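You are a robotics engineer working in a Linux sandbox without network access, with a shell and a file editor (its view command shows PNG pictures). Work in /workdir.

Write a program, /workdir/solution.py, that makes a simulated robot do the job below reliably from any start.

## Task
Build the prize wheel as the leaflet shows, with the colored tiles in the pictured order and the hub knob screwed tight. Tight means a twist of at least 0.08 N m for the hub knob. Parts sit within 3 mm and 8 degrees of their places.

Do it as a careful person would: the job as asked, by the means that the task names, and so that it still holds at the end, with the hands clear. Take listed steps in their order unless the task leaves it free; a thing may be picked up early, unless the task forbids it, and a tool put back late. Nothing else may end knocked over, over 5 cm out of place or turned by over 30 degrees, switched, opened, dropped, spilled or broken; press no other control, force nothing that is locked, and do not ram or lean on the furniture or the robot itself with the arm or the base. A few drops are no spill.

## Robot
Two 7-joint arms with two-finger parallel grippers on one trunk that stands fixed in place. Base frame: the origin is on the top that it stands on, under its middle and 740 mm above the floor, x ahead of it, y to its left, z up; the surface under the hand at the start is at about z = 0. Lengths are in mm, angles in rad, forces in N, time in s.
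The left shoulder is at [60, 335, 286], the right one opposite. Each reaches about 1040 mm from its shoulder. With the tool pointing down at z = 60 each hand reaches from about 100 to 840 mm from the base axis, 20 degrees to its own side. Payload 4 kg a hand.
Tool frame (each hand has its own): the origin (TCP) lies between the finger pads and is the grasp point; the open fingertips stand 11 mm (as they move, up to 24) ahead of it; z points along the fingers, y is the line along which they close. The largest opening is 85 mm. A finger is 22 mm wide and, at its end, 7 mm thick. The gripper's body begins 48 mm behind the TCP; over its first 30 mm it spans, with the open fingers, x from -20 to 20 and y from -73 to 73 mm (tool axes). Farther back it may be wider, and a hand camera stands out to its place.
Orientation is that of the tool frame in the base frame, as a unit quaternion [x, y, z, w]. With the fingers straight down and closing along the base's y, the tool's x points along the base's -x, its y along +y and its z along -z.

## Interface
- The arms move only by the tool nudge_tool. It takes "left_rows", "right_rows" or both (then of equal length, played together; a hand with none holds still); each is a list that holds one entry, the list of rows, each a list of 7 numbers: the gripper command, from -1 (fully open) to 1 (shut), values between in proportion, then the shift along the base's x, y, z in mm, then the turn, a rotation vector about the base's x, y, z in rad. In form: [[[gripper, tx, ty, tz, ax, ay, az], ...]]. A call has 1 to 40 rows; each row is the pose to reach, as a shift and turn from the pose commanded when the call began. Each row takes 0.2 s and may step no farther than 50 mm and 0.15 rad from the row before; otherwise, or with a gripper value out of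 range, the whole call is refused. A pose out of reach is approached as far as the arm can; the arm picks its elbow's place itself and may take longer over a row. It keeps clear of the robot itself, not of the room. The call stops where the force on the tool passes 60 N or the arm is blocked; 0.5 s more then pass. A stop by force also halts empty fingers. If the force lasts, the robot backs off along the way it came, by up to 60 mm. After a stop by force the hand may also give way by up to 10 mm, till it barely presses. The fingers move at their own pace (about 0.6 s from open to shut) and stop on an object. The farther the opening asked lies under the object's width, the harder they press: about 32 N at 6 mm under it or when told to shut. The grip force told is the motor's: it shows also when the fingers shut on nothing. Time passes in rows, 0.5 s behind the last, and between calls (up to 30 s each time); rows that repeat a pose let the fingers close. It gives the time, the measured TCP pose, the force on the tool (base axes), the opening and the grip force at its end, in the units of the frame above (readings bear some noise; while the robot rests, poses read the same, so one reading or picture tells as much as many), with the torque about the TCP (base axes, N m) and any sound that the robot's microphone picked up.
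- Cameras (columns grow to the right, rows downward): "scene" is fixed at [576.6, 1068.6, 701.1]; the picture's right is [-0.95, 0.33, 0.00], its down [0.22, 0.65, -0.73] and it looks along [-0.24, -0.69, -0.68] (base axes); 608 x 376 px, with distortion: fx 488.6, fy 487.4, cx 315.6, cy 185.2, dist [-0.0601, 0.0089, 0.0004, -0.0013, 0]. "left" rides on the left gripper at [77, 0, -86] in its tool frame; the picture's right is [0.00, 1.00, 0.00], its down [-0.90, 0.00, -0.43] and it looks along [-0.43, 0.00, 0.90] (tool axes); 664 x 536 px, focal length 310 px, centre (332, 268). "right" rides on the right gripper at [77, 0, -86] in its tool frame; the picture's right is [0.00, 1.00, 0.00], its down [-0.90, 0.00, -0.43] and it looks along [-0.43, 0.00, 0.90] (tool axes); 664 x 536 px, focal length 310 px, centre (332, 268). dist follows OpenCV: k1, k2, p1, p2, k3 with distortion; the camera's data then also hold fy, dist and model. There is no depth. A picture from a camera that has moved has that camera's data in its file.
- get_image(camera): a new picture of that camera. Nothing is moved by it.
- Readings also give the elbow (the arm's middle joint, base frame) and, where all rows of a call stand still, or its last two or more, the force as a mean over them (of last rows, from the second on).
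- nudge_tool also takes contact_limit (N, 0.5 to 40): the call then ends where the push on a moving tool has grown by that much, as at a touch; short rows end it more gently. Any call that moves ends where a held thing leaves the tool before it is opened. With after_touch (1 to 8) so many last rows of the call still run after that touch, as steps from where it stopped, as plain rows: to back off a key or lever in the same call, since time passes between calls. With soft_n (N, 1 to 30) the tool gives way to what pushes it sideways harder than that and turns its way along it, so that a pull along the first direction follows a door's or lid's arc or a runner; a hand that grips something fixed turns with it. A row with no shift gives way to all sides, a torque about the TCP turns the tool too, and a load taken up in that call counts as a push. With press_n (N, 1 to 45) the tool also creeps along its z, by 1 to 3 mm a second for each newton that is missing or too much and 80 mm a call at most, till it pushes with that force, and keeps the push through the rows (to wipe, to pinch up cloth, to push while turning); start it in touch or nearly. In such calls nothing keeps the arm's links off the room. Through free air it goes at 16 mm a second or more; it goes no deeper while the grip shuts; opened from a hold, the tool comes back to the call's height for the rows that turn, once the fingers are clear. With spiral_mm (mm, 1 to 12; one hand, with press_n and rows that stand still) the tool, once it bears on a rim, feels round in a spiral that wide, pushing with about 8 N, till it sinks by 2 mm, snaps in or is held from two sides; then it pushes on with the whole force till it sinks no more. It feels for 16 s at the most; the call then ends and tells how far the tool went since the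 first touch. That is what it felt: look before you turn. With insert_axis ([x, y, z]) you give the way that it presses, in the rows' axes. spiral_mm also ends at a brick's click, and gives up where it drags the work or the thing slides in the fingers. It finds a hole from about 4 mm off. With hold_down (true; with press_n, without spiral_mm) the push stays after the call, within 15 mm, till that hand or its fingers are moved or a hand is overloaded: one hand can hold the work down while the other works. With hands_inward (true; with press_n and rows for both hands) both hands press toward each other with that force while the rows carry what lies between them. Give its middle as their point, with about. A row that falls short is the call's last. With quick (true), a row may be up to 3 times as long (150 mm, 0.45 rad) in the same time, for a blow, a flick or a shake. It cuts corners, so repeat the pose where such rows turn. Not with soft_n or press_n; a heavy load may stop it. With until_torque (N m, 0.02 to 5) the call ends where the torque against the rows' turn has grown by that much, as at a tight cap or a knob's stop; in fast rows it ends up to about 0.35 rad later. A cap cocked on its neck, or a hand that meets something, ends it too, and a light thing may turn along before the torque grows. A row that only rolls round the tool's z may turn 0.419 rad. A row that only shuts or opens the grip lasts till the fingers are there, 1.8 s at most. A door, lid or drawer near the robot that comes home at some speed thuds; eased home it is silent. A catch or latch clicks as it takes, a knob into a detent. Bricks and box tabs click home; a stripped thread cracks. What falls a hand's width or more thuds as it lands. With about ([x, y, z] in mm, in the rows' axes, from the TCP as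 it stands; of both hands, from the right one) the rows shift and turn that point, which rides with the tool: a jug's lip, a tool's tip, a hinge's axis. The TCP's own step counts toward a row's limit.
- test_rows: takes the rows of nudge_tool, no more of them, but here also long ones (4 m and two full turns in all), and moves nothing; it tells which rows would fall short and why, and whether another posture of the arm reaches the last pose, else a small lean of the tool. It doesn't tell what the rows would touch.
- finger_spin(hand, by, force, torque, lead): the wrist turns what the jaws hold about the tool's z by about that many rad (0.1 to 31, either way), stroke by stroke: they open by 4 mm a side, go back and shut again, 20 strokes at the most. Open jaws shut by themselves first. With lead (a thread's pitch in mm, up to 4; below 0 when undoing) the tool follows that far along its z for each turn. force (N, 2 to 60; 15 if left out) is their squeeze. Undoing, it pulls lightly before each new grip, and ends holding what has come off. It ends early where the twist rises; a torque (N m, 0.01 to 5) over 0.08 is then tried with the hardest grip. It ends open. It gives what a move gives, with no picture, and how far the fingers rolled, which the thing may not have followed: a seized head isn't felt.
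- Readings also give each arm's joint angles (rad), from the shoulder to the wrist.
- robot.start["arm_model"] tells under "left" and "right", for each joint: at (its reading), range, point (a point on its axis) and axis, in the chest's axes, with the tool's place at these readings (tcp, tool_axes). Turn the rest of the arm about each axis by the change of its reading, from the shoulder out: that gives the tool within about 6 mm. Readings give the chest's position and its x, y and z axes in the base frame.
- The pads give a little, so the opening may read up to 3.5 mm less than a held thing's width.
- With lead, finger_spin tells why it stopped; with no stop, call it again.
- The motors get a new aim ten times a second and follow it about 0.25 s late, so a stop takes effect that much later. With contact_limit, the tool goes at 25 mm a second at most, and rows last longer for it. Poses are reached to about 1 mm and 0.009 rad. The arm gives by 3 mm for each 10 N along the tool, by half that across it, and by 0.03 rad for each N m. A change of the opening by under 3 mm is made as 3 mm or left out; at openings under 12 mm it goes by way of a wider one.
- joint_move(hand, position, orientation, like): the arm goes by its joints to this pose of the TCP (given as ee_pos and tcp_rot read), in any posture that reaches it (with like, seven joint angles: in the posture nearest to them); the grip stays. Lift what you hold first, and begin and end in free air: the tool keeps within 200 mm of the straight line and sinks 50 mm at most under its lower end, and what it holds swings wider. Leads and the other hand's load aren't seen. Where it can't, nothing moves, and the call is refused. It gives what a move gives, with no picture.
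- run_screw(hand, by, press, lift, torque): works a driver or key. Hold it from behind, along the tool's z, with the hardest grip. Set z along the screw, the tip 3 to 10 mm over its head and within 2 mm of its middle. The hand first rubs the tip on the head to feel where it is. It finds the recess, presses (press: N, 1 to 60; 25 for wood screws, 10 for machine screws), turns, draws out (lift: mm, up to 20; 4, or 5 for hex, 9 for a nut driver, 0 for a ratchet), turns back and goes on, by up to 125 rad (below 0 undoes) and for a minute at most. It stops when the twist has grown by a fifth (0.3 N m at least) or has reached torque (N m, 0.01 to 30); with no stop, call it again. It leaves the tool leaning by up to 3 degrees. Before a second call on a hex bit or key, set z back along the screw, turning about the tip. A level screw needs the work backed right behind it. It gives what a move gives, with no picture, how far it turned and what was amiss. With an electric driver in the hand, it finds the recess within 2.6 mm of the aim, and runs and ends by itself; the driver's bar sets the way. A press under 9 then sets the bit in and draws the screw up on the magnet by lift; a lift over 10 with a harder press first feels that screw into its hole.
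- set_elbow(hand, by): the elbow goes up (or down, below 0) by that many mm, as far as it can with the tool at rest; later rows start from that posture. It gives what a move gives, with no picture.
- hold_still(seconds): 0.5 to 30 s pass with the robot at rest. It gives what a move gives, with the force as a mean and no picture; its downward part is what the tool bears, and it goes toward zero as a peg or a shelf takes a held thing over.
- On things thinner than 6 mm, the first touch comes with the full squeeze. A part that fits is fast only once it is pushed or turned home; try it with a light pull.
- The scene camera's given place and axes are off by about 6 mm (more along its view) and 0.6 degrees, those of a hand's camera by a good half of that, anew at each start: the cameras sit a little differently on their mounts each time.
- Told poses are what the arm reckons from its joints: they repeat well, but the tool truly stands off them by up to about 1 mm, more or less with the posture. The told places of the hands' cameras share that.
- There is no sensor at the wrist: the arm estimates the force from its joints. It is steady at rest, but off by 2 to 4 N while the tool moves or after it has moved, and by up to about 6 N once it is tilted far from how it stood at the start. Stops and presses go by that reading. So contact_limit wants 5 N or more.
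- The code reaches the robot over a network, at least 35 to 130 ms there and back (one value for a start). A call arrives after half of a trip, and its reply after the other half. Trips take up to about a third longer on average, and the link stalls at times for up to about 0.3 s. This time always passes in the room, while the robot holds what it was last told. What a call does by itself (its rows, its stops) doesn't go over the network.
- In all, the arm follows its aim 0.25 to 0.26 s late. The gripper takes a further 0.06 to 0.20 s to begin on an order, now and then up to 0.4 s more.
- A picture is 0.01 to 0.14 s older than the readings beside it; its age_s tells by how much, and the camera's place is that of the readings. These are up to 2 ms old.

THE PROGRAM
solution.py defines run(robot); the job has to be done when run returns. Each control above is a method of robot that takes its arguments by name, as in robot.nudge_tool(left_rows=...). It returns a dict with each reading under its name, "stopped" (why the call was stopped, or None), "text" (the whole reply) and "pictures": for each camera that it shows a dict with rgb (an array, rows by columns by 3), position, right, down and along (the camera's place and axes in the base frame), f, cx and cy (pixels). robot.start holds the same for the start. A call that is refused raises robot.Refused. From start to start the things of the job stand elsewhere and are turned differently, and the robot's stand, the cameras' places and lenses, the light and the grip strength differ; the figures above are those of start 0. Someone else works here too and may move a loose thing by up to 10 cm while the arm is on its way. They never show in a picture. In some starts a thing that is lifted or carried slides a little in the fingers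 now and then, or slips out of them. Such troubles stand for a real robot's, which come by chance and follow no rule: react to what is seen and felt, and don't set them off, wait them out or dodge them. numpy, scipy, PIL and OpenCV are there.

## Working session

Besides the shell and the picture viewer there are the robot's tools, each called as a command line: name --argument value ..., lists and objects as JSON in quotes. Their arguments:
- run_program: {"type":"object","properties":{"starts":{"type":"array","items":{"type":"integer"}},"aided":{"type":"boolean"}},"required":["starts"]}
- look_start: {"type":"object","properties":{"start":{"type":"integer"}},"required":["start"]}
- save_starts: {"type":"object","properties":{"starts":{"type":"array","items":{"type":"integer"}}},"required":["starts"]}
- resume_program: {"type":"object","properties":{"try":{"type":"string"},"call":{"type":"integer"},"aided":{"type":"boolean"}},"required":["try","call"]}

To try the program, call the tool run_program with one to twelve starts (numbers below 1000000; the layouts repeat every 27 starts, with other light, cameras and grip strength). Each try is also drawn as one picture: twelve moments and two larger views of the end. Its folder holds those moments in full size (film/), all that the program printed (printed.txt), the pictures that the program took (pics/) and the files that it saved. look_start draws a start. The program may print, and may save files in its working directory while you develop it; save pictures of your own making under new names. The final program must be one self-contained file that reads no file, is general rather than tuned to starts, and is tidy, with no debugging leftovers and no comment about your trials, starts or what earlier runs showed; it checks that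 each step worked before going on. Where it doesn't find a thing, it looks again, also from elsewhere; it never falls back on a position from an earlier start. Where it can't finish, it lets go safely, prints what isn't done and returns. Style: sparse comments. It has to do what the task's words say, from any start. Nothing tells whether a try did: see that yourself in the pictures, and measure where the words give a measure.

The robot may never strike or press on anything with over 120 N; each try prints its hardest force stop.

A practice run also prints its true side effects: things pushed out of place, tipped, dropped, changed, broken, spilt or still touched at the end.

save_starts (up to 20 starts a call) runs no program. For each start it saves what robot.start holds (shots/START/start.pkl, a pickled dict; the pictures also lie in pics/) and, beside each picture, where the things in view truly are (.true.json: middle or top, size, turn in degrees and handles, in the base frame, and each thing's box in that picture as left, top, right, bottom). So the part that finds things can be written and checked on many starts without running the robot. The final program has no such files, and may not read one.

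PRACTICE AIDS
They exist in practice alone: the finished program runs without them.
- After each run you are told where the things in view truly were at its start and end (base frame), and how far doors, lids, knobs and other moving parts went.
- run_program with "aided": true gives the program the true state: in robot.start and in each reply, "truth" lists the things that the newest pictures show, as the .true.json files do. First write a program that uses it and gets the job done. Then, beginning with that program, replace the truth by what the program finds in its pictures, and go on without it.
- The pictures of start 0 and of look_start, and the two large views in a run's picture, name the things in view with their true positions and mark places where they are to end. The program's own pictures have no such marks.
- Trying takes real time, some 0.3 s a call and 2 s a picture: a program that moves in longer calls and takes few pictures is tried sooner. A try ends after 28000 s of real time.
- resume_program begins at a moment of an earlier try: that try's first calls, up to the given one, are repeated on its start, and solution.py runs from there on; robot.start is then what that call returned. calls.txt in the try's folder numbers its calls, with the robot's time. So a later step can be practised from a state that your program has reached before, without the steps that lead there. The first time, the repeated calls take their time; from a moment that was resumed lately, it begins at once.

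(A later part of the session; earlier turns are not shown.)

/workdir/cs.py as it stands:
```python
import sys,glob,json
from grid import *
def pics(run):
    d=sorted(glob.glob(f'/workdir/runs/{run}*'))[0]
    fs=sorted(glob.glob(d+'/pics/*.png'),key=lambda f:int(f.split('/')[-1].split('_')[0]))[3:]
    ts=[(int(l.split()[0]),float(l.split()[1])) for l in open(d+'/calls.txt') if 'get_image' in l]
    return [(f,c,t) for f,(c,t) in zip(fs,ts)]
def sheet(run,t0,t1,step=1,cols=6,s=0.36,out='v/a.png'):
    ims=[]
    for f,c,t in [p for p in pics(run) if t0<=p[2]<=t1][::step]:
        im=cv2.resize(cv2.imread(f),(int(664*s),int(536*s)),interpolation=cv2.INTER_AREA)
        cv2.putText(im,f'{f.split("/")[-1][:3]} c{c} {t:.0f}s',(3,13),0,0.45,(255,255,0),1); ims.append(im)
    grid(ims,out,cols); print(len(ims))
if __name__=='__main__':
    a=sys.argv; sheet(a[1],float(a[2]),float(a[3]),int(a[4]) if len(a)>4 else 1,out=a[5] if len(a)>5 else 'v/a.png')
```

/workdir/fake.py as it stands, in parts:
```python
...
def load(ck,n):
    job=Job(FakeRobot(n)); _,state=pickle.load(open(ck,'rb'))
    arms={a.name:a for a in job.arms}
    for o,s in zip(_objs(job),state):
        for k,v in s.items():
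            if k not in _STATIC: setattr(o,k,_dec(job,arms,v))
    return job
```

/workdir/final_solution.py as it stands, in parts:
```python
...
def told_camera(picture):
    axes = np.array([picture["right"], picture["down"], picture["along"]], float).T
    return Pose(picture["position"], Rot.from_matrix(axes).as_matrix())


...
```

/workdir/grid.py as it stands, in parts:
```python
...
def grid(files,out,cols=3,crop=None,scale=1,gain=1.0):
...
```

run_program --starts '[216,217,220,221,224,225,226,227,231,234,236,240]'

```text
start 216: the program ran to its end; ended at 1129 s after 725 calls; force stops 0; side effects: none; picture: runs/066_start216/film.png
truly, at the start (base frame, mm): prize wheel foot middle [359.0, 322.0, 36.0], turned -147.0 degrees; ball bearing middle [427.0, 662.0, 19.0], turned -135.0 degrees; wooden wheel middle [587.0, 496.0, 16.0], turned -135.0 degrees; prize tile middle [274.0, 154.0, 7.0], turned -134.0 degrees; brass peg middle [470.0, 647.0, 27.0], turned -135.0 degrees; prize tile middle [144.0, 273.0, 7.0], turned -152.0 degrees; prize tile middle [103.0, 104.0, 7.0], turned -122.0 degrees; prize tile middle [187.0, 53.0, 7.0], turned -113.0 degrees; brass peg middle [385.0, 562.0, 27.0], turned -135.0 degrees; prize tile middle [193.0, 186.0, 7.0], turned -147.0 degrees; brass peg middle [357.0, 534.0, 27.0], turned -135.0 degrees; prize tile middle [28.0, 210.0, 7.0], turned -120.0 degrees; brass peg middle [329.0, 506.0, 27.0], turned -135.0 degrees; nylon washer middle [391.0, 627.0, 17.0], turned -135.0 degrees; pointer post middle [231.0, 440.0, 44.0], turned -135.0 degrees; red pointer middle [175.0, 393.0, 22.0], turned -140.0 degrees
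truly, at the end (base frame, mm): prize wheel foot middle [360.0, 323.0, 36.0], turned -147.0 degrees; wooden wheel middle [390.0, 341.0, 41.0], turned -147.0 degrees; prize tile middle [363.0, 288.0, 37.0], turned -27.0 degrees; brass peg middle [307.0, 383.0, 49.0], turned -146.0 degrees; prize tile middle [422.0, 292.0, 37.0], turned 33.0 degrees; brass peg middle [384.0, 434.0, 49.0], turned -147.0 degrees; prize tile middle [449.0, 345.0, 37.0], turned 94.0 degrees; brass peg middle [467.0, 393.0, 49.0], turned -176.0 degrees; prize tile middle [416.0, 394.0, 37.0], turned 154.0 degrees; prize tile middle [357.0, 391.0, 37.0], turned -146.0 degrees; brass peg middle [395.0, 249.0, 49.0], turned -178.0 degrees; prize tile middle [331.0, 338.0, 37.0], turned -87.0 degrees; brass peg middle [312.0, 291.0, 49.0], turned -178.0 degrees; nylon washer middle [390.0, 342.0, 59.0], turned 160.0 degrees; pointer post middle [284.0, 273.0, 46.0], turned -148.0 degrees; red pointer middle [298.0, 282.0, 79.0], turned -148.0 degrees
The prize wheel is built.

start 217: the program ran to its end; ended at 900 s after 561 calls; force stops 0; side effects: none; picture: runs/066_start217/film.png
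truly, at the start (base frame, mm): prize wheel foot middle [382.0, -292.0, 36.0], turned 135.0 degrees; ball bearing middle [739.0, -373.0, 12.0], turned 141.0 degrees; wooden wheel middle [595.0, -481.0, 16.0], turned 139.0 degrees; prize tile middle [206.0, -226.0, 7.0], turned 141.0 degrees; brass peg middle [718.0, -399.0, 27.0], turned 135.0 degrees; prize tile middle [361.0, -45.0, 7.0], turned 144.0 degrees; brass peg middle [690.0, -371.0, 27.0], turned 135.0 degrees; prize tile middle [175.0, -57.0, 7.0], turned 136.0 degrees; brass peg middle [661.0, -343.0, 27.0], turned 135.0 degrees; prize tile middle [130.0, -130.0, 7.0], turned 120.0 degrees; brass peg middle [633.0, -314.0, 27.0], turned 135.0 degrees; prize tile middle [307.0, -118.0, 7.0], turned 170.0 degrees; brass peg middle [605.0, -286.0, 27.0], turned 135.0 degrees; prize tile middle [286.0, 37.0, 7.0], turned 122.0 degrees; brass peg middle [576.0, -258.0, 27.0], turned 135.0 degrees; nylon washer middle [698.0, -320.0, 17.0], turned 135.0 degrees
truly, at the end (base frame, mm): prize wheel foot middle [383.0, -294.0, 36.0], turned 135.0 degrees; ball bearing middle [407.0, -318.0, 22.0], turned 139.0 degrees; wooden wheel middle [407.0, -318.0, 41.0], turned 136.0 degrees; prize tile middle [350.0, -304.0, 37.0], turned -103.0 degrees; brass peg middle [430.0, -229.0, 49.0], turned 136.0 degrees; prize tile middle [366.0, -360.0, 37.0], turned -44.0 degrees; brass peg middle [496.0, -293.0, 49.0], turned 137.0 degrees; prize tile middle [423.0, -376.0, 36.0], turned 15.0 degrees; brass peg middle [473.0, -383.0, 49.0], turned 134.0 degrees; prize tile middle [464.0, -333.0, 37.0], turned 75.0 degrees; brass peg middle [384.0, -408.0, 49.0], turned 104.0 degrees; prize tile middle [448.0,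 -277.0, 37.0], turned 136.0 degrees; brass peg middle [318.0, -343.0, 49.0], turned 135.0 degrees; prize tile middle [391.0, -262.0, 37.0], turned -164.0 degrees; brass peg middle [341.0, -254.0, 49.0], turned 136.0 degrees; nylon washer middle [407.0, -318.0, 59.0], turned 133.0 degrees
The prize wheel is built.

start 220: the program ran to its end; ended at 653 s after 433 calls; force stops 0; side effects: none; picture: runs/066_start220/film.png
truly, at the start (base frame, mm): prize wheel foot middle [371.0, 322.0, 36.0], turned -118.0 degrees; ball bearing middle [444.0, 683.0, 12.0], turned -132.0 degrees; wooden wheel middle [576.0, 515.0, 16.0], turned -143.0 degrees; prize tile middle [287.0, 134.0, 7.0], turned -127.0 degrees; brass peg middle [470.0, 647.0, 27.0], turned -135.0 degrees; prize tile middle [133.0, 274.0, 7.0], turned -144.0 degrees; brass peg middle [442.0, 619.0, 27.0], turned -135.0 degrees; prize tile middle [104.0, 104.0, 7.0], turned -139.0 degrees; brass peg middle [414.0, 590.0, 27.0], turned -135.0 degrees; prize tile middle [201.0, 27.0, 7.0], turned -141.0 degrees; brass peg middle [385.0, 562.0, 27.0], turned -135.0 degrees; prize tile middle [206.0, 220.0, 7.0], turned -121.0 degrees; brass peg middle [357.0, 534.0, 27.0], turned -135.0 degrees; prize tile middle [54.0, 182.0, 7.0], turned -119.0 degrees; brass peg middle [329.0, 506.0, 27.0], turned -135.0 degrees; nylon washer middle [400.0, 616.0, 20.0], turned 175.0 degrees
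truly, at the end (base frame, mm): prize wheel foot middle [377.0, 337.0, 36.0], turned -125.0 degrees; wooden wheel middle [397.0, 365.0, 41.0], turned -164.0 degrees; prize tile middle [355.0, 322.0, 37.0], turned -44.0 degrees; prize tile middle [413.0, 307.0, 36.0], turned 16.0 degrees; prize tile middle [455.0, 350.0, 36.0], turned 76.0 degrees; prize tile middle [439.0, 408.0, 37.0], turned 136.0 degrees; prize tile middle [113.0, 254.0, 7.0], turned -121.0 degrees; prize tile middle [54.0, 182.0, 7.0], turned -119.0 degrees; brass peg middle [329.0, 506.0, 27.0], turned -135.0 degrees; pointer post middle [231.0, 440.0, 44.0], turned -135.0 degrees; red pointer middle [170.0, 395.0, 22.0], turned -135.0 degrees; hub knob middle [393.0, 600.0, 21.0], turned 4.0 degrees; leaflet middle [547.0, 130.0, 133.0], turned -142.0 degrees
Stopped: the green tile can't be taken up.
Not in place: green tile, orange tile, peg, peg, peg, peg, peg, peg, washer, knob, post, pointer.

start 221: the program ran to its end; ended at 1515 s after 1006 calls; force stops 0; side effects: none; picture: runs/066_start221/film.png
truly, at the start (base frame, mm): prize wheel foot middle [361.0, 340.0, 36.0], turned -143.0 degrees; ball bearing middle [445.0, 681.0, 12.0], turned -135.0 degrees; wooden wheel middle [545.0, 495.0, 16.0], turned -136.0 degrees; prize tile middle [278.0, 139.0, 7.0], turned -153.0 degrees; brass peg middle [470.0, 647.0, 27.0], turned -135.0 degrees; prize tile middle [163.0, 271.0, 7.0], turned -126.0 degrees; brass peg middle [442.0, 619.0, 27.0], turned -135.0 degrees; prize tile middle [137.0, 119.0, 7.0], turned -145.0 degrees; brass peg middle [414.0, 590.0, 27.0], turned -135.0 degrees; prize tile middle [189.0, 48.0, 7.0], turned -145.0 degrees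; brass peg middle [385.0, 562.0, 27.0], turned -135.0 degrees; prize tile middle [228.0, 220.0, 7.0], turned -132.0 degrees; brass peg middle [357.0, 534.0, 27.0], turned -135.0 degrees; prize tile middle [9.0, 230.0, 7.0], turned -154.0 degrees; brass peg middle [329.0, 506.0, 27.0], turned -135.0 degrees; nylon washer middle [391.0, 627.0, 17.0], turned -135.0 degrees
truly, at the end (base frame, mm): prize wheel foot middle [371.0, 346.0, 36.0], turned -147.0 degrees; wooden wheel middle [400.0, 365.0, 41.0], turned -147.0 degrees; prize tile middle [372.0, 311.0, 37.0], turned -27.0 degrees; brass peg middle [318.0, 406.0, 49.0], turned -10.0 degrees; prize tile middle [432.0, 315.0, 37.0], turned 33.0 degrees; brass peg middle [395.0, 457.0, 49.0], turned -139.0 degrees; prize tile middle [458.0, 368.0, 37.0], turned 93.0 degrees; brass peg middle [477.0, 416.0, 49.0], turned 177.0 degrees; prize tile middle [427.0, 417.0, 37.0], turned 153.0 degrees; brass peg middle [483.0, 323.0, 49.0], turned 176.0 degrees; prize tile middle [368.0, 414.0, 37.0], turned -147.0 degrees; brass peg middle [406.0, 272.0, 49.0], turned -139.0 degrees; prize tile middle [340.0, 362.0, 37.0], turned -87.0 degrees; brass peg middle [323.0, 314.0, 49.0], turned 177.0 degrees; nylon washer middle [400.0, 365.0, 59.0], turned -146.0 degrees; pointer post middle [294.0, 296.0, 46.0], turned -57.0 degrees
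The prize wheel is built.

start 224: the program ran to its end; ended at 1066 s after 640 calls; force stops 0; side effects: none; picture: runs/066_start224/film.png
truly, at the start (base frame, mm): prize wheel foot middle [373.0, 328.0, 36.0], turned -120.0 degrees; ball bearing middle [436.0, 681.0, 12.0], turned -138.0 degrees; wooden wheel middle [592.0, 508.0, 16.0], turned -124.0 degrees; prize tile middle [290.0, 147.0, 7.0], turned -133.0 degrees; brass peg middle [470.0, 647.0, 27.0], turned -135.0 degrees; prize tile middle [158.0, 260.0, 7.0], turned -126.0 degrees; brass peg middle [442.0, 619.0, 27.0], turned -135.0 degrees; prize tile middle [122.0, 122.0, 7.0], turned -142.0 degrees; brass peg middle [414.0, 590.0, 27.0], turned -135.0 degrees; prize tile middle [186.0, 62.0, 7.0], turned -138.0 degrees; brass peg middle [385.0, 562.0, 27.0], turned -135.0 degrees; prize tile middle [197.0, 191.0, 7.0], turned -140.0 degrees; brass peg middle [357.0, 534.0, 27.0], turned -135.0 degrees; prize tile middle [41.0, 164.0, 7.0], turned -128.0 degrees; brass peg middle [329.0, 506.0, 27.0], turned -135.0 degrees; nylon washer middle [391.0, 627.0, 17.0], turned -135.0 degrees
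truly, at the end (base frame, mm): prize wheel foot middle [374.0, 328.0, 36.0], turned -120.0 degrees; wooden wheel middle [391.0, 358.0, 41.0], turned -119.0 degrees; prize tile middle [392.0, 298.0, 37.0], turned 0.0 degrees; brass peg middle [299.0, 357.0, 49.0], turned 180.0 degrees; prize tile middle [442.0, 329.0, 37.0], turned 60.0 degrees; brass peg middle [344.0, 437.0, 49.0], turned -150.0 degrees; prize tile middle [441.0, 388.0, 37.0], turned 121.0 degrees; brass peg middle [437.0, 438.0, 49.0], turned -180.0 degrees; prize tile middle [391.0, 417.0, 37.0], turned -179.0 degrees; brass peg middle [484.0, 359.0, 49.0], turned -180.0 degrees; prize tile middle [340.0, 386.0, 37.0], turned -119.0 degrees; brass peg middle [438.0, 278.0, 49.0], turned 149.0 degrees; prize tile middle [340.0, 328.0, 37.0], turned -60.0 degrees; brass peg middle [346.0, 277.0, 49.0], turned 149.0 degrees; nylon washer middle [391.0, 358.0, 59.0], turned -180.0 degrees; pointer post middle [328.0, 249.0, 46.0], turned 150.0 degrees
The prize wheel is built.

start 225: the program ran to its end; ended at 967 s after 612 calls; force stops 0; side effects: none; picture: runs/066_start225/film.png
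truly, at the start (base frame, mm): prize wheel foot middle [394.0, -295.0, 36.0], turned 151.0 degrees; ball bearing middle [733.0, -355.0, 19.0], turned 135.0 degrees; wooden wheel middle [564.0, -483.0, 16.0], turned 135.0 degrees; prize tile middle [199.0, -217.0, 7.0], turned 137.0 degrees; brass peg middle [718.0, -399.0, 27.0], turned 135.0 degrees; prize tile middle [339.0, -78.0, 7.0], turned 136.0 degrees; brass peg middle [690.0, -371.0, 27.0], turned 135.0 degrees; prize tile middle [217.0, -65.0, 7.0], turned 134.0 degrees; brass peg middle [661.0, -343.0, 27.0], turned 135.0 degrees; prize tile middle [90.0, -121.0, 7.0], turned 170.0 degrees; brass peg middle [633.0, -314.0, 27.0], turned 135.0 degrees; prize tile middle [288.0, -136.0, 7.0], turned 138.0 degrees; brass peg middle [605.0, -286.0, 27.0], turned 135.0 degrees; prize tile middle [296.0, 53.0, 7.0], turned 103.0 degrees; brass peg middle [576.0, -258.0, 27.0], turned 135.0 degrees; nylon washer middle [698.0, -320.0, 17.0], turned 135.0 degrees
truly, at the end (base frame, mm): prize wheel foot middle [394.0, -295.0, 36.0], turned 151.0 degrees; wooden wheel middle [425.0, -312.0, 41.0], turned 150.0 degrees; prize tile middle [366.0, -313.0, 37.0], turned -90.0 degrees; brass peg middle [424.0, -220.0, 49.0], turned 151.0 degrees; prize tile middle [396.0, -363.0, 37.0], turned -30.0 degrees; brass peg middle [505.0, -265.0, 49.0], turned 151.0 degrees; prize tile middle [454.0, -363.0, 37.0], turned 30.0 degrees; brass peg middle [505.0, -358.0, 49.0], turned 119.0 degrees; prize tile middle [484.0, -312.0, 37.0], turned 90.0 degrees; brass peg middle [425.0, -405.0, 49.0], turned 119.0 degrees; prize tile middle [454.0, -261.0, 37.0], turned 151.0 degrees; brass peg middle [345.0, -359.0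, 49.0], turned 120.0 degrees; prize tile middle [395.0, -261.0, 37.0], turned -150.0 degrees; brass peg middle [344.0, -266.0, 49.0], turned 150.0 degrees; nylon washer middle [425.0, -311.0, 59.0], turned 142.0 degrees; pointer post middle [315.0, -250.0, 46.0], turned 150.0 degrees
The prize wheel is built.

start 226: the program ran to its end; ended at 943 s after 594 calls; force stops 0; side effects: none; picture: runs/066_start226/film.png
truly, at the start (base frame, mm): prize wheel foot middle [383.0, -290.0, 36.0], turned 136.0 degrees; ball bearing middle [740.0, -374.0, 12.0], turned 123.0 degrees; wooden wheel middle [537.0, -469.0, 16.0], turned 140.0 degrees; prize tile middle [165.0, -267.0, 7.0], turned 153.0 degrees; brass peg middle [718.0, -399.0, 27.0], turned 135.0 degrees; prize tile middle [338.0, -86.0, 7.0], turned 136.0 degrees; brass peg middle [690.0, -371.0, 27.0], turned 135.0 degrees; prize tile middle [198.0, -62.0, 7.0], turned 127.0 degrees; brass peg middle [661.0, -343.0, 27.0], turned 135.0 degrees; prize tile middle [99.0, -117.0, 7.0], turned 132.0 degrees; brass peg middle [633.0, -314.0, 27.0], turned 135.0 degrees; prize tile middle [271.0, -143.0, 7.0], turned 154.0 degrees; brass peg middle [605.0, -286.0, 27.0], turned 135.0 degrees; prize tile middle [284.0, 26.0, 7.0], turned 109.0 degrees; brass peg middle [576.0, -258.0, 27.0], turned 135.0 degrees; nylon washer middle [698.0, -320.0, 17.0], turned 135.0 degrees
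truly, at the end (base frame, mm): prize wheel foot middle [383.0, -290.0, 36.0], turned 136.0 degrees; wooden wheel middle [408.0, -314.0, 41.0], turned 138.0 degrees; prize tile middle [350.0, -302.0, 37.0], turned -102.0 degrees; brass peg middle [428.0, -224.0, 49.0], turned 169.0 degrees; prize tile middle [369.0, -357.0, 37.0], turned -43.0 degrees; brass peg middle [496.0, -286.0, 49.0], turned 138.0 degrees; prize tile middle [426.0, -370.0, 37.0], turned 18.0 degrees; brass peg middle [476.0, -376.0, 49.0], turned 137.0 degrees; prize tile middle [466.0, -326.0, 37.0], turned 78.0 degrees; brass peg middle [389.0, -404.0, 49.0], turned 107.0 degrees; prize tile middle [447.0, -270.0, 37.0], turned 138.0 degrees; brass peg middle [320.0, -342.0, 49.0], turned 136.0 degrees; prize tile middle [390.0, -258.0, 37.0], turned -162.0 degrees; brass peg middle [339.0, -252.0, 49.0], turned 138.0 degrees; nylon washer middle [408.0, -314.0, 59.0], turned 130.0 degrees; pointer post middle [317.0, -226.0, 46.0], turned 136.0 degrees
The prize wheel is built.

start 227: the program ran to its end; ended at 1102 s after 706 calls; force stops 0; side effects: none; picture: runs/066_start227/film.png
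truly, at the start (base frame, mm): prize wheel foot middle [370.0, 350.0, 36.0], turned -135.0 degrees; ball bearing middle [437.0, 675.0, 15.0], turned -111.0 degrees; wooden wheel middle [588.0, 472.0, 16.0], turned -133.0 degrees; prize tile middle [355.0, 126.0, 7.0], turned -119.0 degrees; brass peg middle [470.0, 647.0, 27.0], turned -135.0 degrees; prize tile middle [128.0, 277.0, 7.0], turned -133.0 degrees; brass peg middle [442.0, 619.0, 27.0], turned -135.0 degrees; prize tile middle [143.0, 134.0, 7.0], turned -151.0 degrees; brass peg middle [414.0, 590.0, 27.0], turned -135.0 degrees; prize tile middle [229.0, 57.0, 7.0], turned -116.0 degrees; brass peg middle [385.0, 562.0, 27.0], turned -135.0 degrees; prize tile middle [237.0, 233.0, 7.0], turned -162.0 degrees; brass peg middle [357.0, 534.0, 27.0], turned -135.0 degrees; prize tile middle [18.0, 226.0, 7.0], turned -135.0 degrees; brass peg middle [329.0, 506.0, 27.0], turned -135.0 degrees; nylon washer middle [393.0, 628.0, 17.0], turned -139.0 degrees
truly, at the end (base frame, mm): prize wheel foot middle [370.0, 350.0, 36.0], turned -135.0 degrees; wooden wheel middle [395.0, 374.0, 41.0], turned -134.0 degrees; prize tile middle [381.0, 317.0, 37.0], turned -14.0 degrees; brass peg middle [305.0, 397.0, 49.0], turned -178.0 degrees; prize tile middle [438.0, 333.0, 37.0], turned 46.0 degrees; brass peg middle [370.0, 463.0, 49.0], turned -133.0 degrees; prize tile middle [452.0, 391.0, 37.0], turned 106.0 degrees; brass peg middle [459.0, 441.0, 49.0], turned -164.0 degrees; prize tile middle [409.0, 431.0, 37.0], turned 166.0 degrees; brass peg middle [485.0, 352.0, 49.0], turned -164.0 degrees; prize tile middle [353.0, 415.0, 37.0], turned -134.0 degrees; brass peg middle [420.0, 285.0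, 49.0], turned -166.0 degrees; prize tile middle [338.0, 358.0, 37.0], turned -75.0 degrees; brass peg middle [331.0, 308.0, 49.0], turned -165.0 degrees; nylon washer middle [395.0, 374.0, 59.0], turned -166.0 degrees; pointer post middle [307.0, 284.0, 46.0], turned -134.0 degrees
The prize wheel is built.

start 231: the program ran to its end; ended at 1046 s after 652 calls; force stops 0; side effects: none; picture: runs/066_start231/film.png
truly, at the start (base frame, mm): prize wheel foot middle [374.0, 320.0, 36.0], turned -124.0 degrees; ball bearing middle [427.0, 662.0, 19.0], turned -135.0 degrees; wooden wheel middle [545.0, 507.0, 16.0], turned -139.0 degrees; prize tile middle [282.0, 153.0, 7.0], turned -142.0 degrees; brass peg middle [470.0, 647.0, 27.0], turned -135.0 degrees; prize tile middle [148.0, 259.0, 7.0], turned -132.0 degrees; brass peg middle [442.0, 619.0, 27.0], turned -135.0 degrees; prize tile middle [122.0, 113.0, 7.0], turned -142.0 degrees; brass peg middle [414.0, 590.0, 27.0], turned -135.0 degrees; prize tile middle [224.0, 51.0, 7.0], turned -131.0 degrees; brass peg middle [385.0, 562.0, 27.0], turned -135.0 degrees; prize tile middle [191.0, 193.0, 7.0], turned -133.0 degrees; brass peg middle [357.0, 534.0, 27.0], turned -135.0 degrees; prize tile middle [51.0, 167.0, 7.0], turned -140.0 degrees; brass peg middle [329.0, 506.0, 27.0], turned -135.0 degrees; nylon washer middle [391.0, 627.0, 17.0], turned -135.0 degrees
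truly, at the end (base frame, mm): prize wheel foot middle [373.0, 319.0, 36.0], turned -124.0 degrees; wooden wheel middle [393.0, 348.0, 41.0], turned -123.0 degrees; prize tile middle [389.0, 289.0, 37.0], turned -3.0 degrees; brass peg middle [301.0, 353.0, 49.0], turned 147.0 degrees; prize tile middle [443.0, 316.0, 37.0], turned 57.0 degrees; brass peg middle [352.0, 431.0, 49.0], turned -153.0 degrees; prize tile middle [445.0, 374.0, 36.0], turned 117.0 degrees; brass peg middle [444.0, 425.0, 49.0], turned -153.0 degrees; prize tile middle [397.0, 407.0, 37.0], turned 177.0 degrees; prize tile middle [344.0, 380.0, 37.0], turned -123.0 degrees; brass peg middle [434.0, 265.0, 49.0], turned -158.0 degrees; prize tile middle [340.0, 321.0, 37.0], turned -64.0 degrees; brass peg middle [342.0, 271.0, 49.0], turned 175.0 degrees; nylon washer middle [393.0, 348.0, 59.0], turned -162.0 degrees; pointer post middle [322.0, 243.0, 46.0], turned 144.0 degrees; red pointer middle [333.0, 257.0, 79.0], turned -126.0 degrees
The prize wheel is built.

start 234: the program ran to its end; ended at 1040 s after 643 calls; force stops 0; side effects: none; picture: runs/066_start234/film.png
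truly, at the start (base frame, mm): prize wheel foot middle [376.0, 334.0, 36.0], turned -135.0 degrees; ball bearing middle [434.0, 675.0, 15.0], turned -138.0 degrees; wooden wheel middle [602.0, 504.0, 16.0], turned -132.0 degrees; prize tile middle [290.0, 150.0, 7.0], turned -150.0 degrees; brass peg middle [470.0, 647.0, 27.0], turned -135.0 degrees; prize tile middle [141.0, 269.0, 7.0], turned -138.0 degrees; brass peg middle [442.0, 619.0, 27.0], turned -135.0 degrees; prize tile middle [149.0, 127.0, 7.0], turned -128.0 degrees; brass peg middle [414.0, 590.0, 27.0], turned -135.0 degrees; prize tile middle [209.0, 73.0, 7.0], turned -134.0 degrees; brass peg middle [385.0, 562.0, 27.0], turned -135.0 degrees; prize tile middle [221.0, 239.0, 7.0], turned -136.0 degrees; brass peg middle [357.0, 534.0, 27.0], turned -135.0 degrees; prize tile middle [85.0, 166.0, 7.0], turned -132.0 degrees; brass peg middle [329.0, 506.0, 27.0], turned -135.0 degrees; nylon washer middle [391.0, 627.0, 17.0], turned -135.0 degrees
truly, at the end (base frame, mm): prize wheel foot middle [376.0, 334.0, 36.0], turned -135.0 degrees; wooden wheel middle [401.0, 359.0, 41.0], turned -134.0 degrees; prize tile middle [386.0, 301.0, 37.0], turned -14.0 degrees; brass peg middle [312.0, 382.0, 49.0], turned -164.0 degrees; prize tile middle [443.0, 317.0, 37.0], turned 45.0 degrees; brass peg middle [376.0, 448.0, 49.0], turned -164.0 degrees; prize tile middle [458.0, 375.0, 37.0], turned 106.0 degrees; brass peg middle [466.0, 424.0, 49.0], turned -164.0 degrees; prize tile middle [416.0, 416.0, 37.0], turned 166.0 degrees; prize tile middle [359.0, 400.0, 37.0], turned -134.0 degrees; brass peg middle [426.0, 270.0, 49.0], turned -166.0 degrees; prize tile middle [344.0, 343.0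, 37.0], turned -75.0 degrees; brass peg middle [336.0, 293.0, 49.0], turned -166.0 degrees; nylon washer middle [401.0, 359.0, 59.0], turned -162.0 degrees; pointer post middle [312.0, 269.0, 46.0], turned 136.0 degrees; red pointer middle [324.0, 281.0, 79.0], turned -134.0 degrees
The prize wheel is built.

start 236: the program ran to its end; ended at 1135 s after 696 calls; force stops 0; side effects: none; picture: runs/066_start236/film.png
truly, at the start (base frame, mm): prize wheel foot middle [394.0, 304.0, 36.0], turned -134.0 degrees; ball bearing middle [440.0, 670.0, 15.0], turned -147.0 degrees; wooden wheel middle [563.0, 496.0, 16.0], turned -136.0 degrees; prize tile middle [326.0, 112.0, 7.0], turned -131.0 degrees; brass peg middle [470.0, 647.0, 27.0], turned -135.0 degrees; prize tile middle [148.0, 281.0, 7.0], turned -115.0 degrees; brass peg middle [442.0, 619.0, 27.0], turned -135.0 degrees; prize tile middle [124.0, 115.0, 7.0], turned -147.0 degrees; brass peg middle [414.0, 590.0, 27.0], turned -135.0 degrees; prize tile middle [196.0, 31.0, 7.0], turned -106.0 degrees; brass peg middle [385.0, 562.0, 27.0], turned -135.0 degrees; prize tile middle [277.0, 171.0, 7.0], turned -128.0 degrees; brass peg middle [357.0, 534.0, 27.0], turned -135.0 degrees; prize tile middle [57.0, 197.0, 7.0], turned -110.0 degrees; brass peg middle [329.0, 506.0, 27.0], turned -135.0 degrees; nylon washer middle [391.0, 627.0, 17.0], turned -135.0 degrees
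truly, at the end (base frame, mm): prize wheel foot middle [394.0, 304.0, 36.0], turned -134.0 degrees; wooden wheel middle [418.0, 329.0, 41.0], turned -133.0 degrees; prize tile middle [405.0, 271.0, 37.0], turned -14.0 degrees; brass peg middle [328.0, 350.0, 49.0], turned -118.0 degrees; prize tile middle [461.0, 287.0, 37.0], turned 47.0 degrees; brass peg middle [391.0, 417.0, 49.0], turned 178.0 degrees; prize tile middle [474.0, 346.0, 37.0], turned 107.0 degrees; brass peg middle [482.0, 396.0, 49.0], turned -163.0 degrees; prize tile middle [432.0, 387.0, 37.0], turned 167.0 degrees; brass peg middle [508.0, 307.0, 49.0], turned 166.0 degrees; prize tile middle [375.0, 369.0, 37.0], turned -133.0 degrees; brass peg middle [445.0, 240.0, 49.0], turned 165.0 degrees; prize tile middle [362.0, 312.0, 37.0], turned -73.0 degrees; brass peg middle [355.0, 261.0, 49.0], turned 176.0 degrees; nylon washer middle [417.0, 329.0, 59.0], turned -171.0 degrees; pointer post middle [330.0, 238.0, 46.0], turned 137.0 degrees
The prize wheel is built.

start 240: the program ran to its end; ended at 1076 s after 665 calls; force stops 0; side effects: none; picture: runs/066_start240/film.png
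truly, at the start (base frame, mm): prize wheel foot middle [379.0, 321.0, 36.0], turned -135.0 degrees; ball bearing middle [436.0, 672.0, 16.0], turned -145.0 degrees; wooden wheel middle [555.0, 518.0, 16.0], turned -126.0 degrees; prize tile middle [300.0, 133.0, 7.0], turned -156.0 degrees; brass peg middle [470.0, 647.0, 27.0], turned -135.0 degrees; prize tile middle [140.0, 273.0, 7.0], turned -120.0 degrees; brass peg middle [442.0, 619.0, 27.0], turned -135.0 degrees; prize tile middle [119.0, 112.0, 7.0], turned -136.0 degrees; brass peg middle [414.0, 590.0, 27.0], turned -135.0 degrees; prize tile middle [208.0, 68.0, 7.0], turned -141.0 degrees; brass peg middle [385.0, 562.0, 27.0], turned -135.0 degrees; prize tile middle [221.0, 211.0, 7.0], turned -126.0 degrees; brass peg middle [357.0, 534.0, 27.0], turned -135.0 degrees; prize tile middle [58.0, 184.0, 7.0], turned -97.0 degrees; brass peg middle [329.0, 506.0, 27.0], turned -135.0 degrees; nylon washer middle [391.0, 627.0, 17.0], turned -135.0 degrees
truly, at the end (base frame, mm): prize wheel foot middle [379.0, 321.0, 36.0], turned -135.0 degrees; wooden wheel middle [404.0, 345.0, 41.0], turned -135.0 degrees; prize tile middle [388.0, 288.0, 37.0], turned -16.0 degrees; brass peg middle [315.0, 369.0, 49.0], turned -165.0 degrees; prize tile middle [446.0, 303.0, 37.0], turned 44.0 degrees; brass peg middle [380.0, 434.0, 49.0], turned -165.0 degrees; prize tile middle [460.0, 360.0, 37.0], turned 105.0 degrees; brass peg middle [470.0, 410.0, 49.0], turned -165.0 degrees; prize tile middle [419.0, 401.0, 37.0], turned 165.0 degrees; brass peg middle [493.0, 321.0, 49.0], turned -166.0 degrees; prize tile middle [362.0, 386.0, 37.0], turned -135.0 degrees; brass peg middle [427.0, 255.0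, 49.0], turned 164.0 degrees; prize tile middle [347.0, 329.0, 37.0], turned -76.0 degrees; brass peg middle [338.0, 280.0, 49.0], turned 164.0 degrees; nylon washer middle [403.0, 345.0, 59.0], turned -158.0 degrees; pointer post middle [313.0, 256.0, 46.0], turned 134.0 degrees
The prize wheel is built.
```

```bash
cd /workdir && python3 cs.py 066_start220 385 660 2 v/a.png; ls runs/066_start216/film | tail -5; python3 - <<'E'
from cs import *
import numpy as np
ims=[]
for s in (216,217,221,224,225,226,227,231,234,236,240):
    f=pics(f'066_start{s}')[-1][0]
    im=cv2.resize(cv2.imread(f),None,fx=.55,fy=.55,interpolation=cv2.INTER_AREA); cv2.putText(im,str(s),(4,18),0,.6,(255,255,0),2); ims.append(im)
grid(ims,'v/b.png',4)
for f,c,t in pics('066_start220'):
    if t>385: print(f[-12:-4],c,t,json.load(open(f[:-3]+'json'))['position'],end=' | ')
E
```

```text
33
07_418s.png
08_576s.png
09_885s.png
10_984s.png
11_1129s.png
259_left 226 386.8 [390.3, 454.8, 207.7] | 261_left 228 388.3 [432.0, 483.9, 207.4] | 264_left 231 393.6 [259.4, 74.8, 208.8] | 266_left 233 395.1 [259.3, 74.8, 144.2] | 270_left 236 399.3 [259.8, 74.7, 112.7] | 274_left 240 406.3 [462.5, 414.4, 164.0] | 276_left 242 408.0 [462.1, 415.1, 154.7] | 280_left 246 414.1 [463.9, 414.6, 140.1] | 285_left 250 420.2 [463.8, 415.6, 210.1] | 287_left 252 421.6 [459.9, 465.3, 211.1] | 290_left 255 429.1 [143.5, 117.1, 160.7] | 292_left 257 430.8 [143.4, 118.3, 92.8] | 297_left 262 436.9 [250.0, 116.5, 220.2] | 299_left 264 438.7 [317.3, 227.7, 220.8] | 303_left 268 440.4 [317.3, 227.8, 220.6] | 306_left 270 442.2 [249.8, 116.6, 220.7] | 07_scene 271 442.4 [292.4, 780.9, 1392.5] | 311_left 275 444.6 [205.9, 113.5, 189.1] | 313_left 277 446.4 [274.3, 225.0, 188.8] | 318_left 282 452.4 [419.0, 256.6, 220.3] | 320_left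 284 454.3 [486.3, 367.7, 221.1] | 323_left 287 457.1 [431.4, 287.8, 209.1] | 325_left 289 458.6 [431.2, 287.8, 179.3] | 328_left 292 463.2 [430.9, 288.0, 147.0] | 336_left 299 473.2 [525.9, 395.8, 220.7] | 338_left 301 475.0 [417.3, 323.6, 221.2] | 342_left 305 482.0 [260.9, 146.5, 189.1] | 344_left 307 483.9 [152.2, 75.3, 188.1] | 349_left 312 490.8 [417.2, 323.6, 220.3] | 352_left 314 492.7 [526.6, 394.9, 219.7] | 355_left 317 494.8 [463.3, 352.2, 209.1] | 357_left 319 496.3 [463.6, 353.1, 179.4] | 360_left 322 500.7 [464.1, 353.5, 147.5] | 367_left 329 510.7 [364.0, 260.2, 220.9] | 369_left 331 512.5 [482.5, 313.4, 220.7] | 374_left 335 520.0 [243.2, 125.9, 189.2] | 376_left 337 522.0 [126.2, 70.5, 188.5] | 381_left 342 529.1 [364.1, 259.7, 220.9] | 383_left 344 530.9 [482.7, 314.9, 220.5] | 386_left 347 533.1 [416.2, 281.7, 208.8] | 388_left 349 534.6 [416.0, 281.9, 178.3] | 391_left 352 538.9 [416.3, 282.7, 147.3] | 399_left 359 549.0 [518.8, 377.4, 221.1] | 401_left 361 550.8 [395.5, 337.2, 220.3] | 405_left 365 558.0 [226.3, 109.7, 189.4] | 407_left 367 559.9 [102.4, 70.7, 189.1] | 412_left 372 567.4 [395.0, 337.3, 220.5] | 414_left 374 569.2 [518.9, 377.5, 220.3] | 417_left 377 571.4 [448.2, 353.5, 209.8] | 419_left 379 573.0 [447.8, 353.6, 178.4] | 423_left 382 577.3 [448.0, 353.3, 146.7] | 430_left 389 587.4 [343.3, 274.0, 219.9] | 432_left 391 589.2 [471.9, 295.4, 220.9] | 436_left 395 596.5 [204.3, 95.8, 189.0] | 438_left 397 598.4 [76.2, 74.6, 189.4] | 443_left 402 605.3 [343.5, 274.9, 221.0] | 445_left 404 607.2 [471.0, 295.9, 220.1] | 449_left 407 609.4 [398.2, 282.7, 209.2] | 451_left 409 610.9 [398.5, 283.5, 178.1] | 454_left 412 615.4 [398.9, 282.4, 146.5] | 461_left 419 625.4 [504.9, 359.4, 220.4] | 463_left 421 627.2 [374.8, 356.9, 221.6] | 466_left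 424 633.5 [430.0, 357.1, 209.0] | 468_left 426 635.0 [429.8, 357.1, 179.5] | 471_left 429 639.6 [429.6, 357.8, 147.1] | 
```

View /workdir/runs/066_start220/film.png

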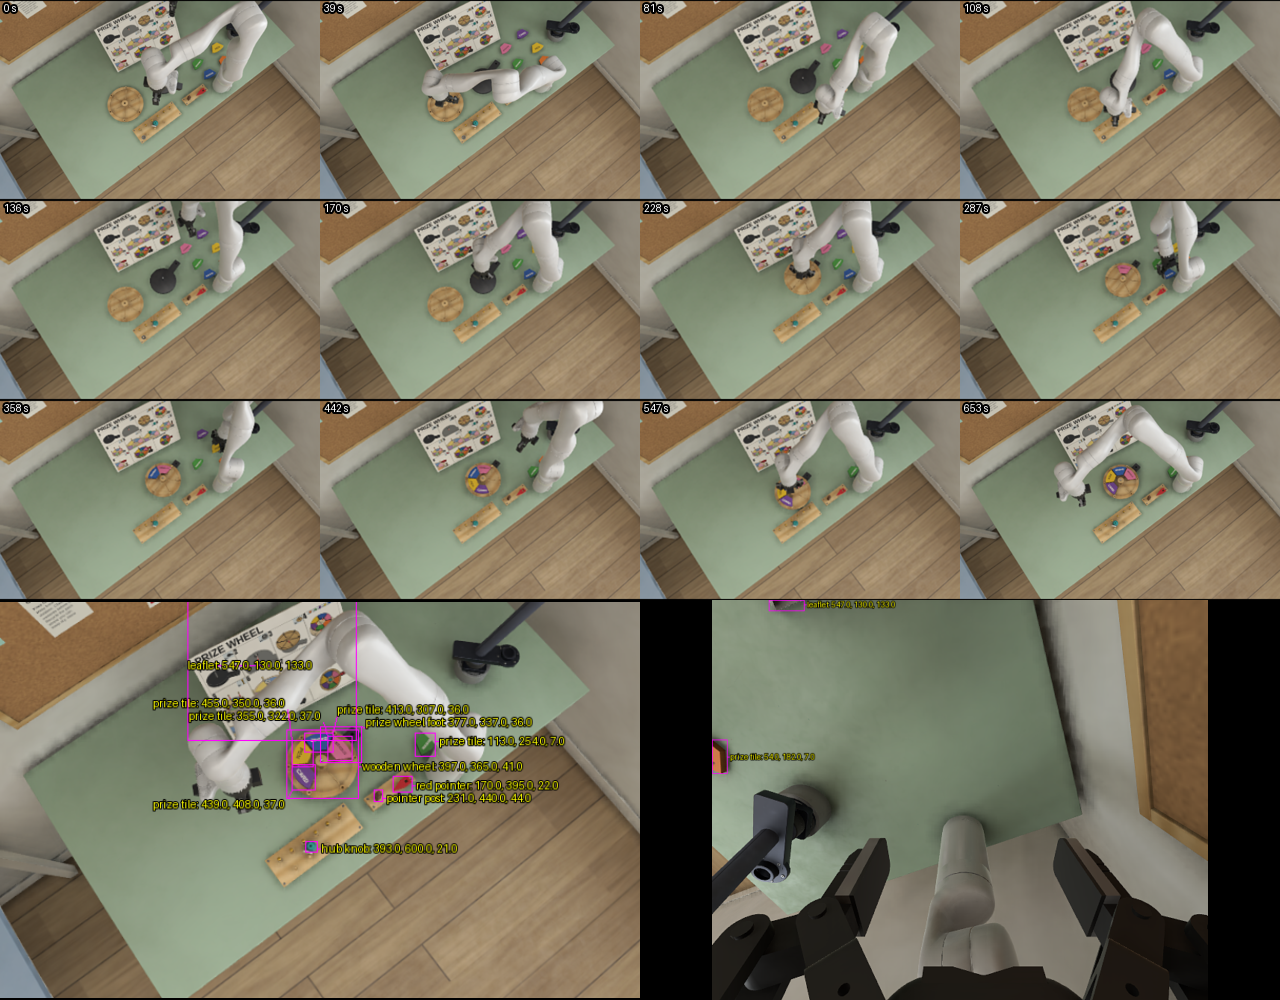

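View /workdir/v/a.png

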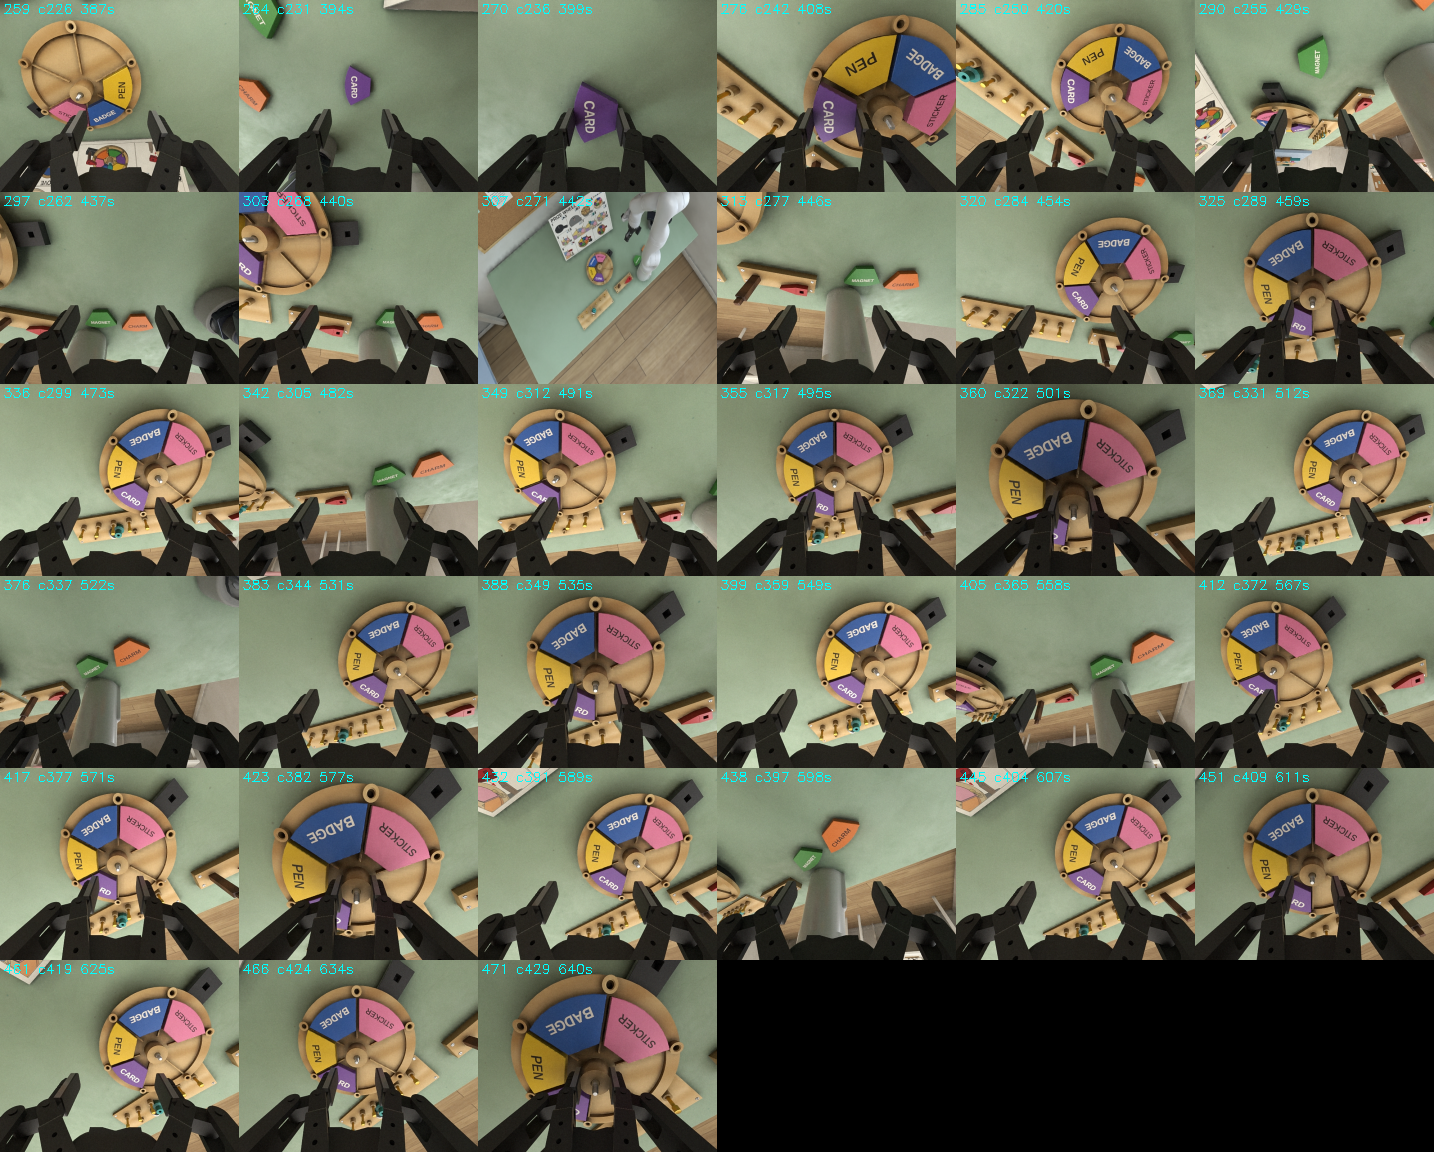

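View /workdir/v/b.png

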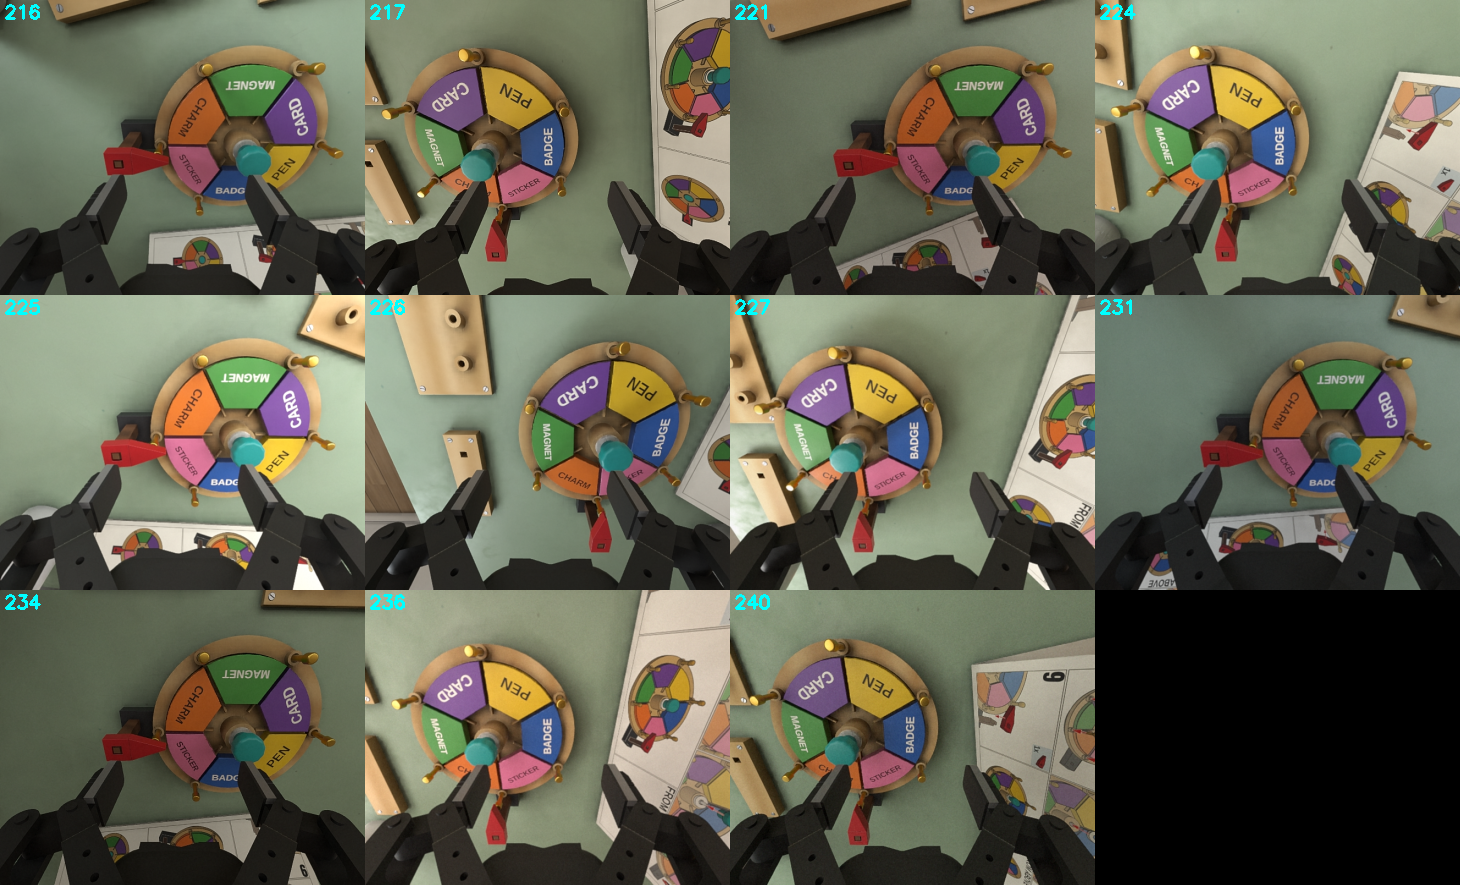

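```bash
cd /workdir && cmp solution.py final_solution.py && echo same && wc -l solution.py && grep -nE "open\(|pickle|imwrite|imread|np\.(load|save)|truth|DEBUG|debug" solution.py | head; ls; ls -d */066_* 066_* 2>/dev/null
```

```text
same
1881 solution.py
P6.pkl
R.pkl
__pycache__
col.py
col2.py
cs.py
dev
dev_old
dev_old2
dev_old3
dev_old4
dev_old5
dev_old6
e1.py
e2.py
ev.py
fake.py
final.py
final_061.py
final_solution.py
geo.py
grid.py
kn.py
lg.sh
m1.py
m2.py
m3.py
meas.py
mk.sh
mont.py
off.py
pics
pt.py
pv.py
resume.txt
runs
shots
solution.py
st.sh
start0
sub.py
t.txt
t1.py
t10.py
t11.py
t12.py
t13.py
t14.py
t15.py
t16.py
t17.py
t2.py
t3.py
t4.py
t5.py
t6.py
t7.py
t8.py
t9.py
tr.py
v
v1.py
v2.py
runs/066_start216
runs/066_start217
runs/066_start220
runs/066_start221
runs/066_start224
runs/066_start225
runs/066_start226
runs/066_start227
runs/066_start231
runs/066_start234
runs/066_start236
runs/066_start240
```

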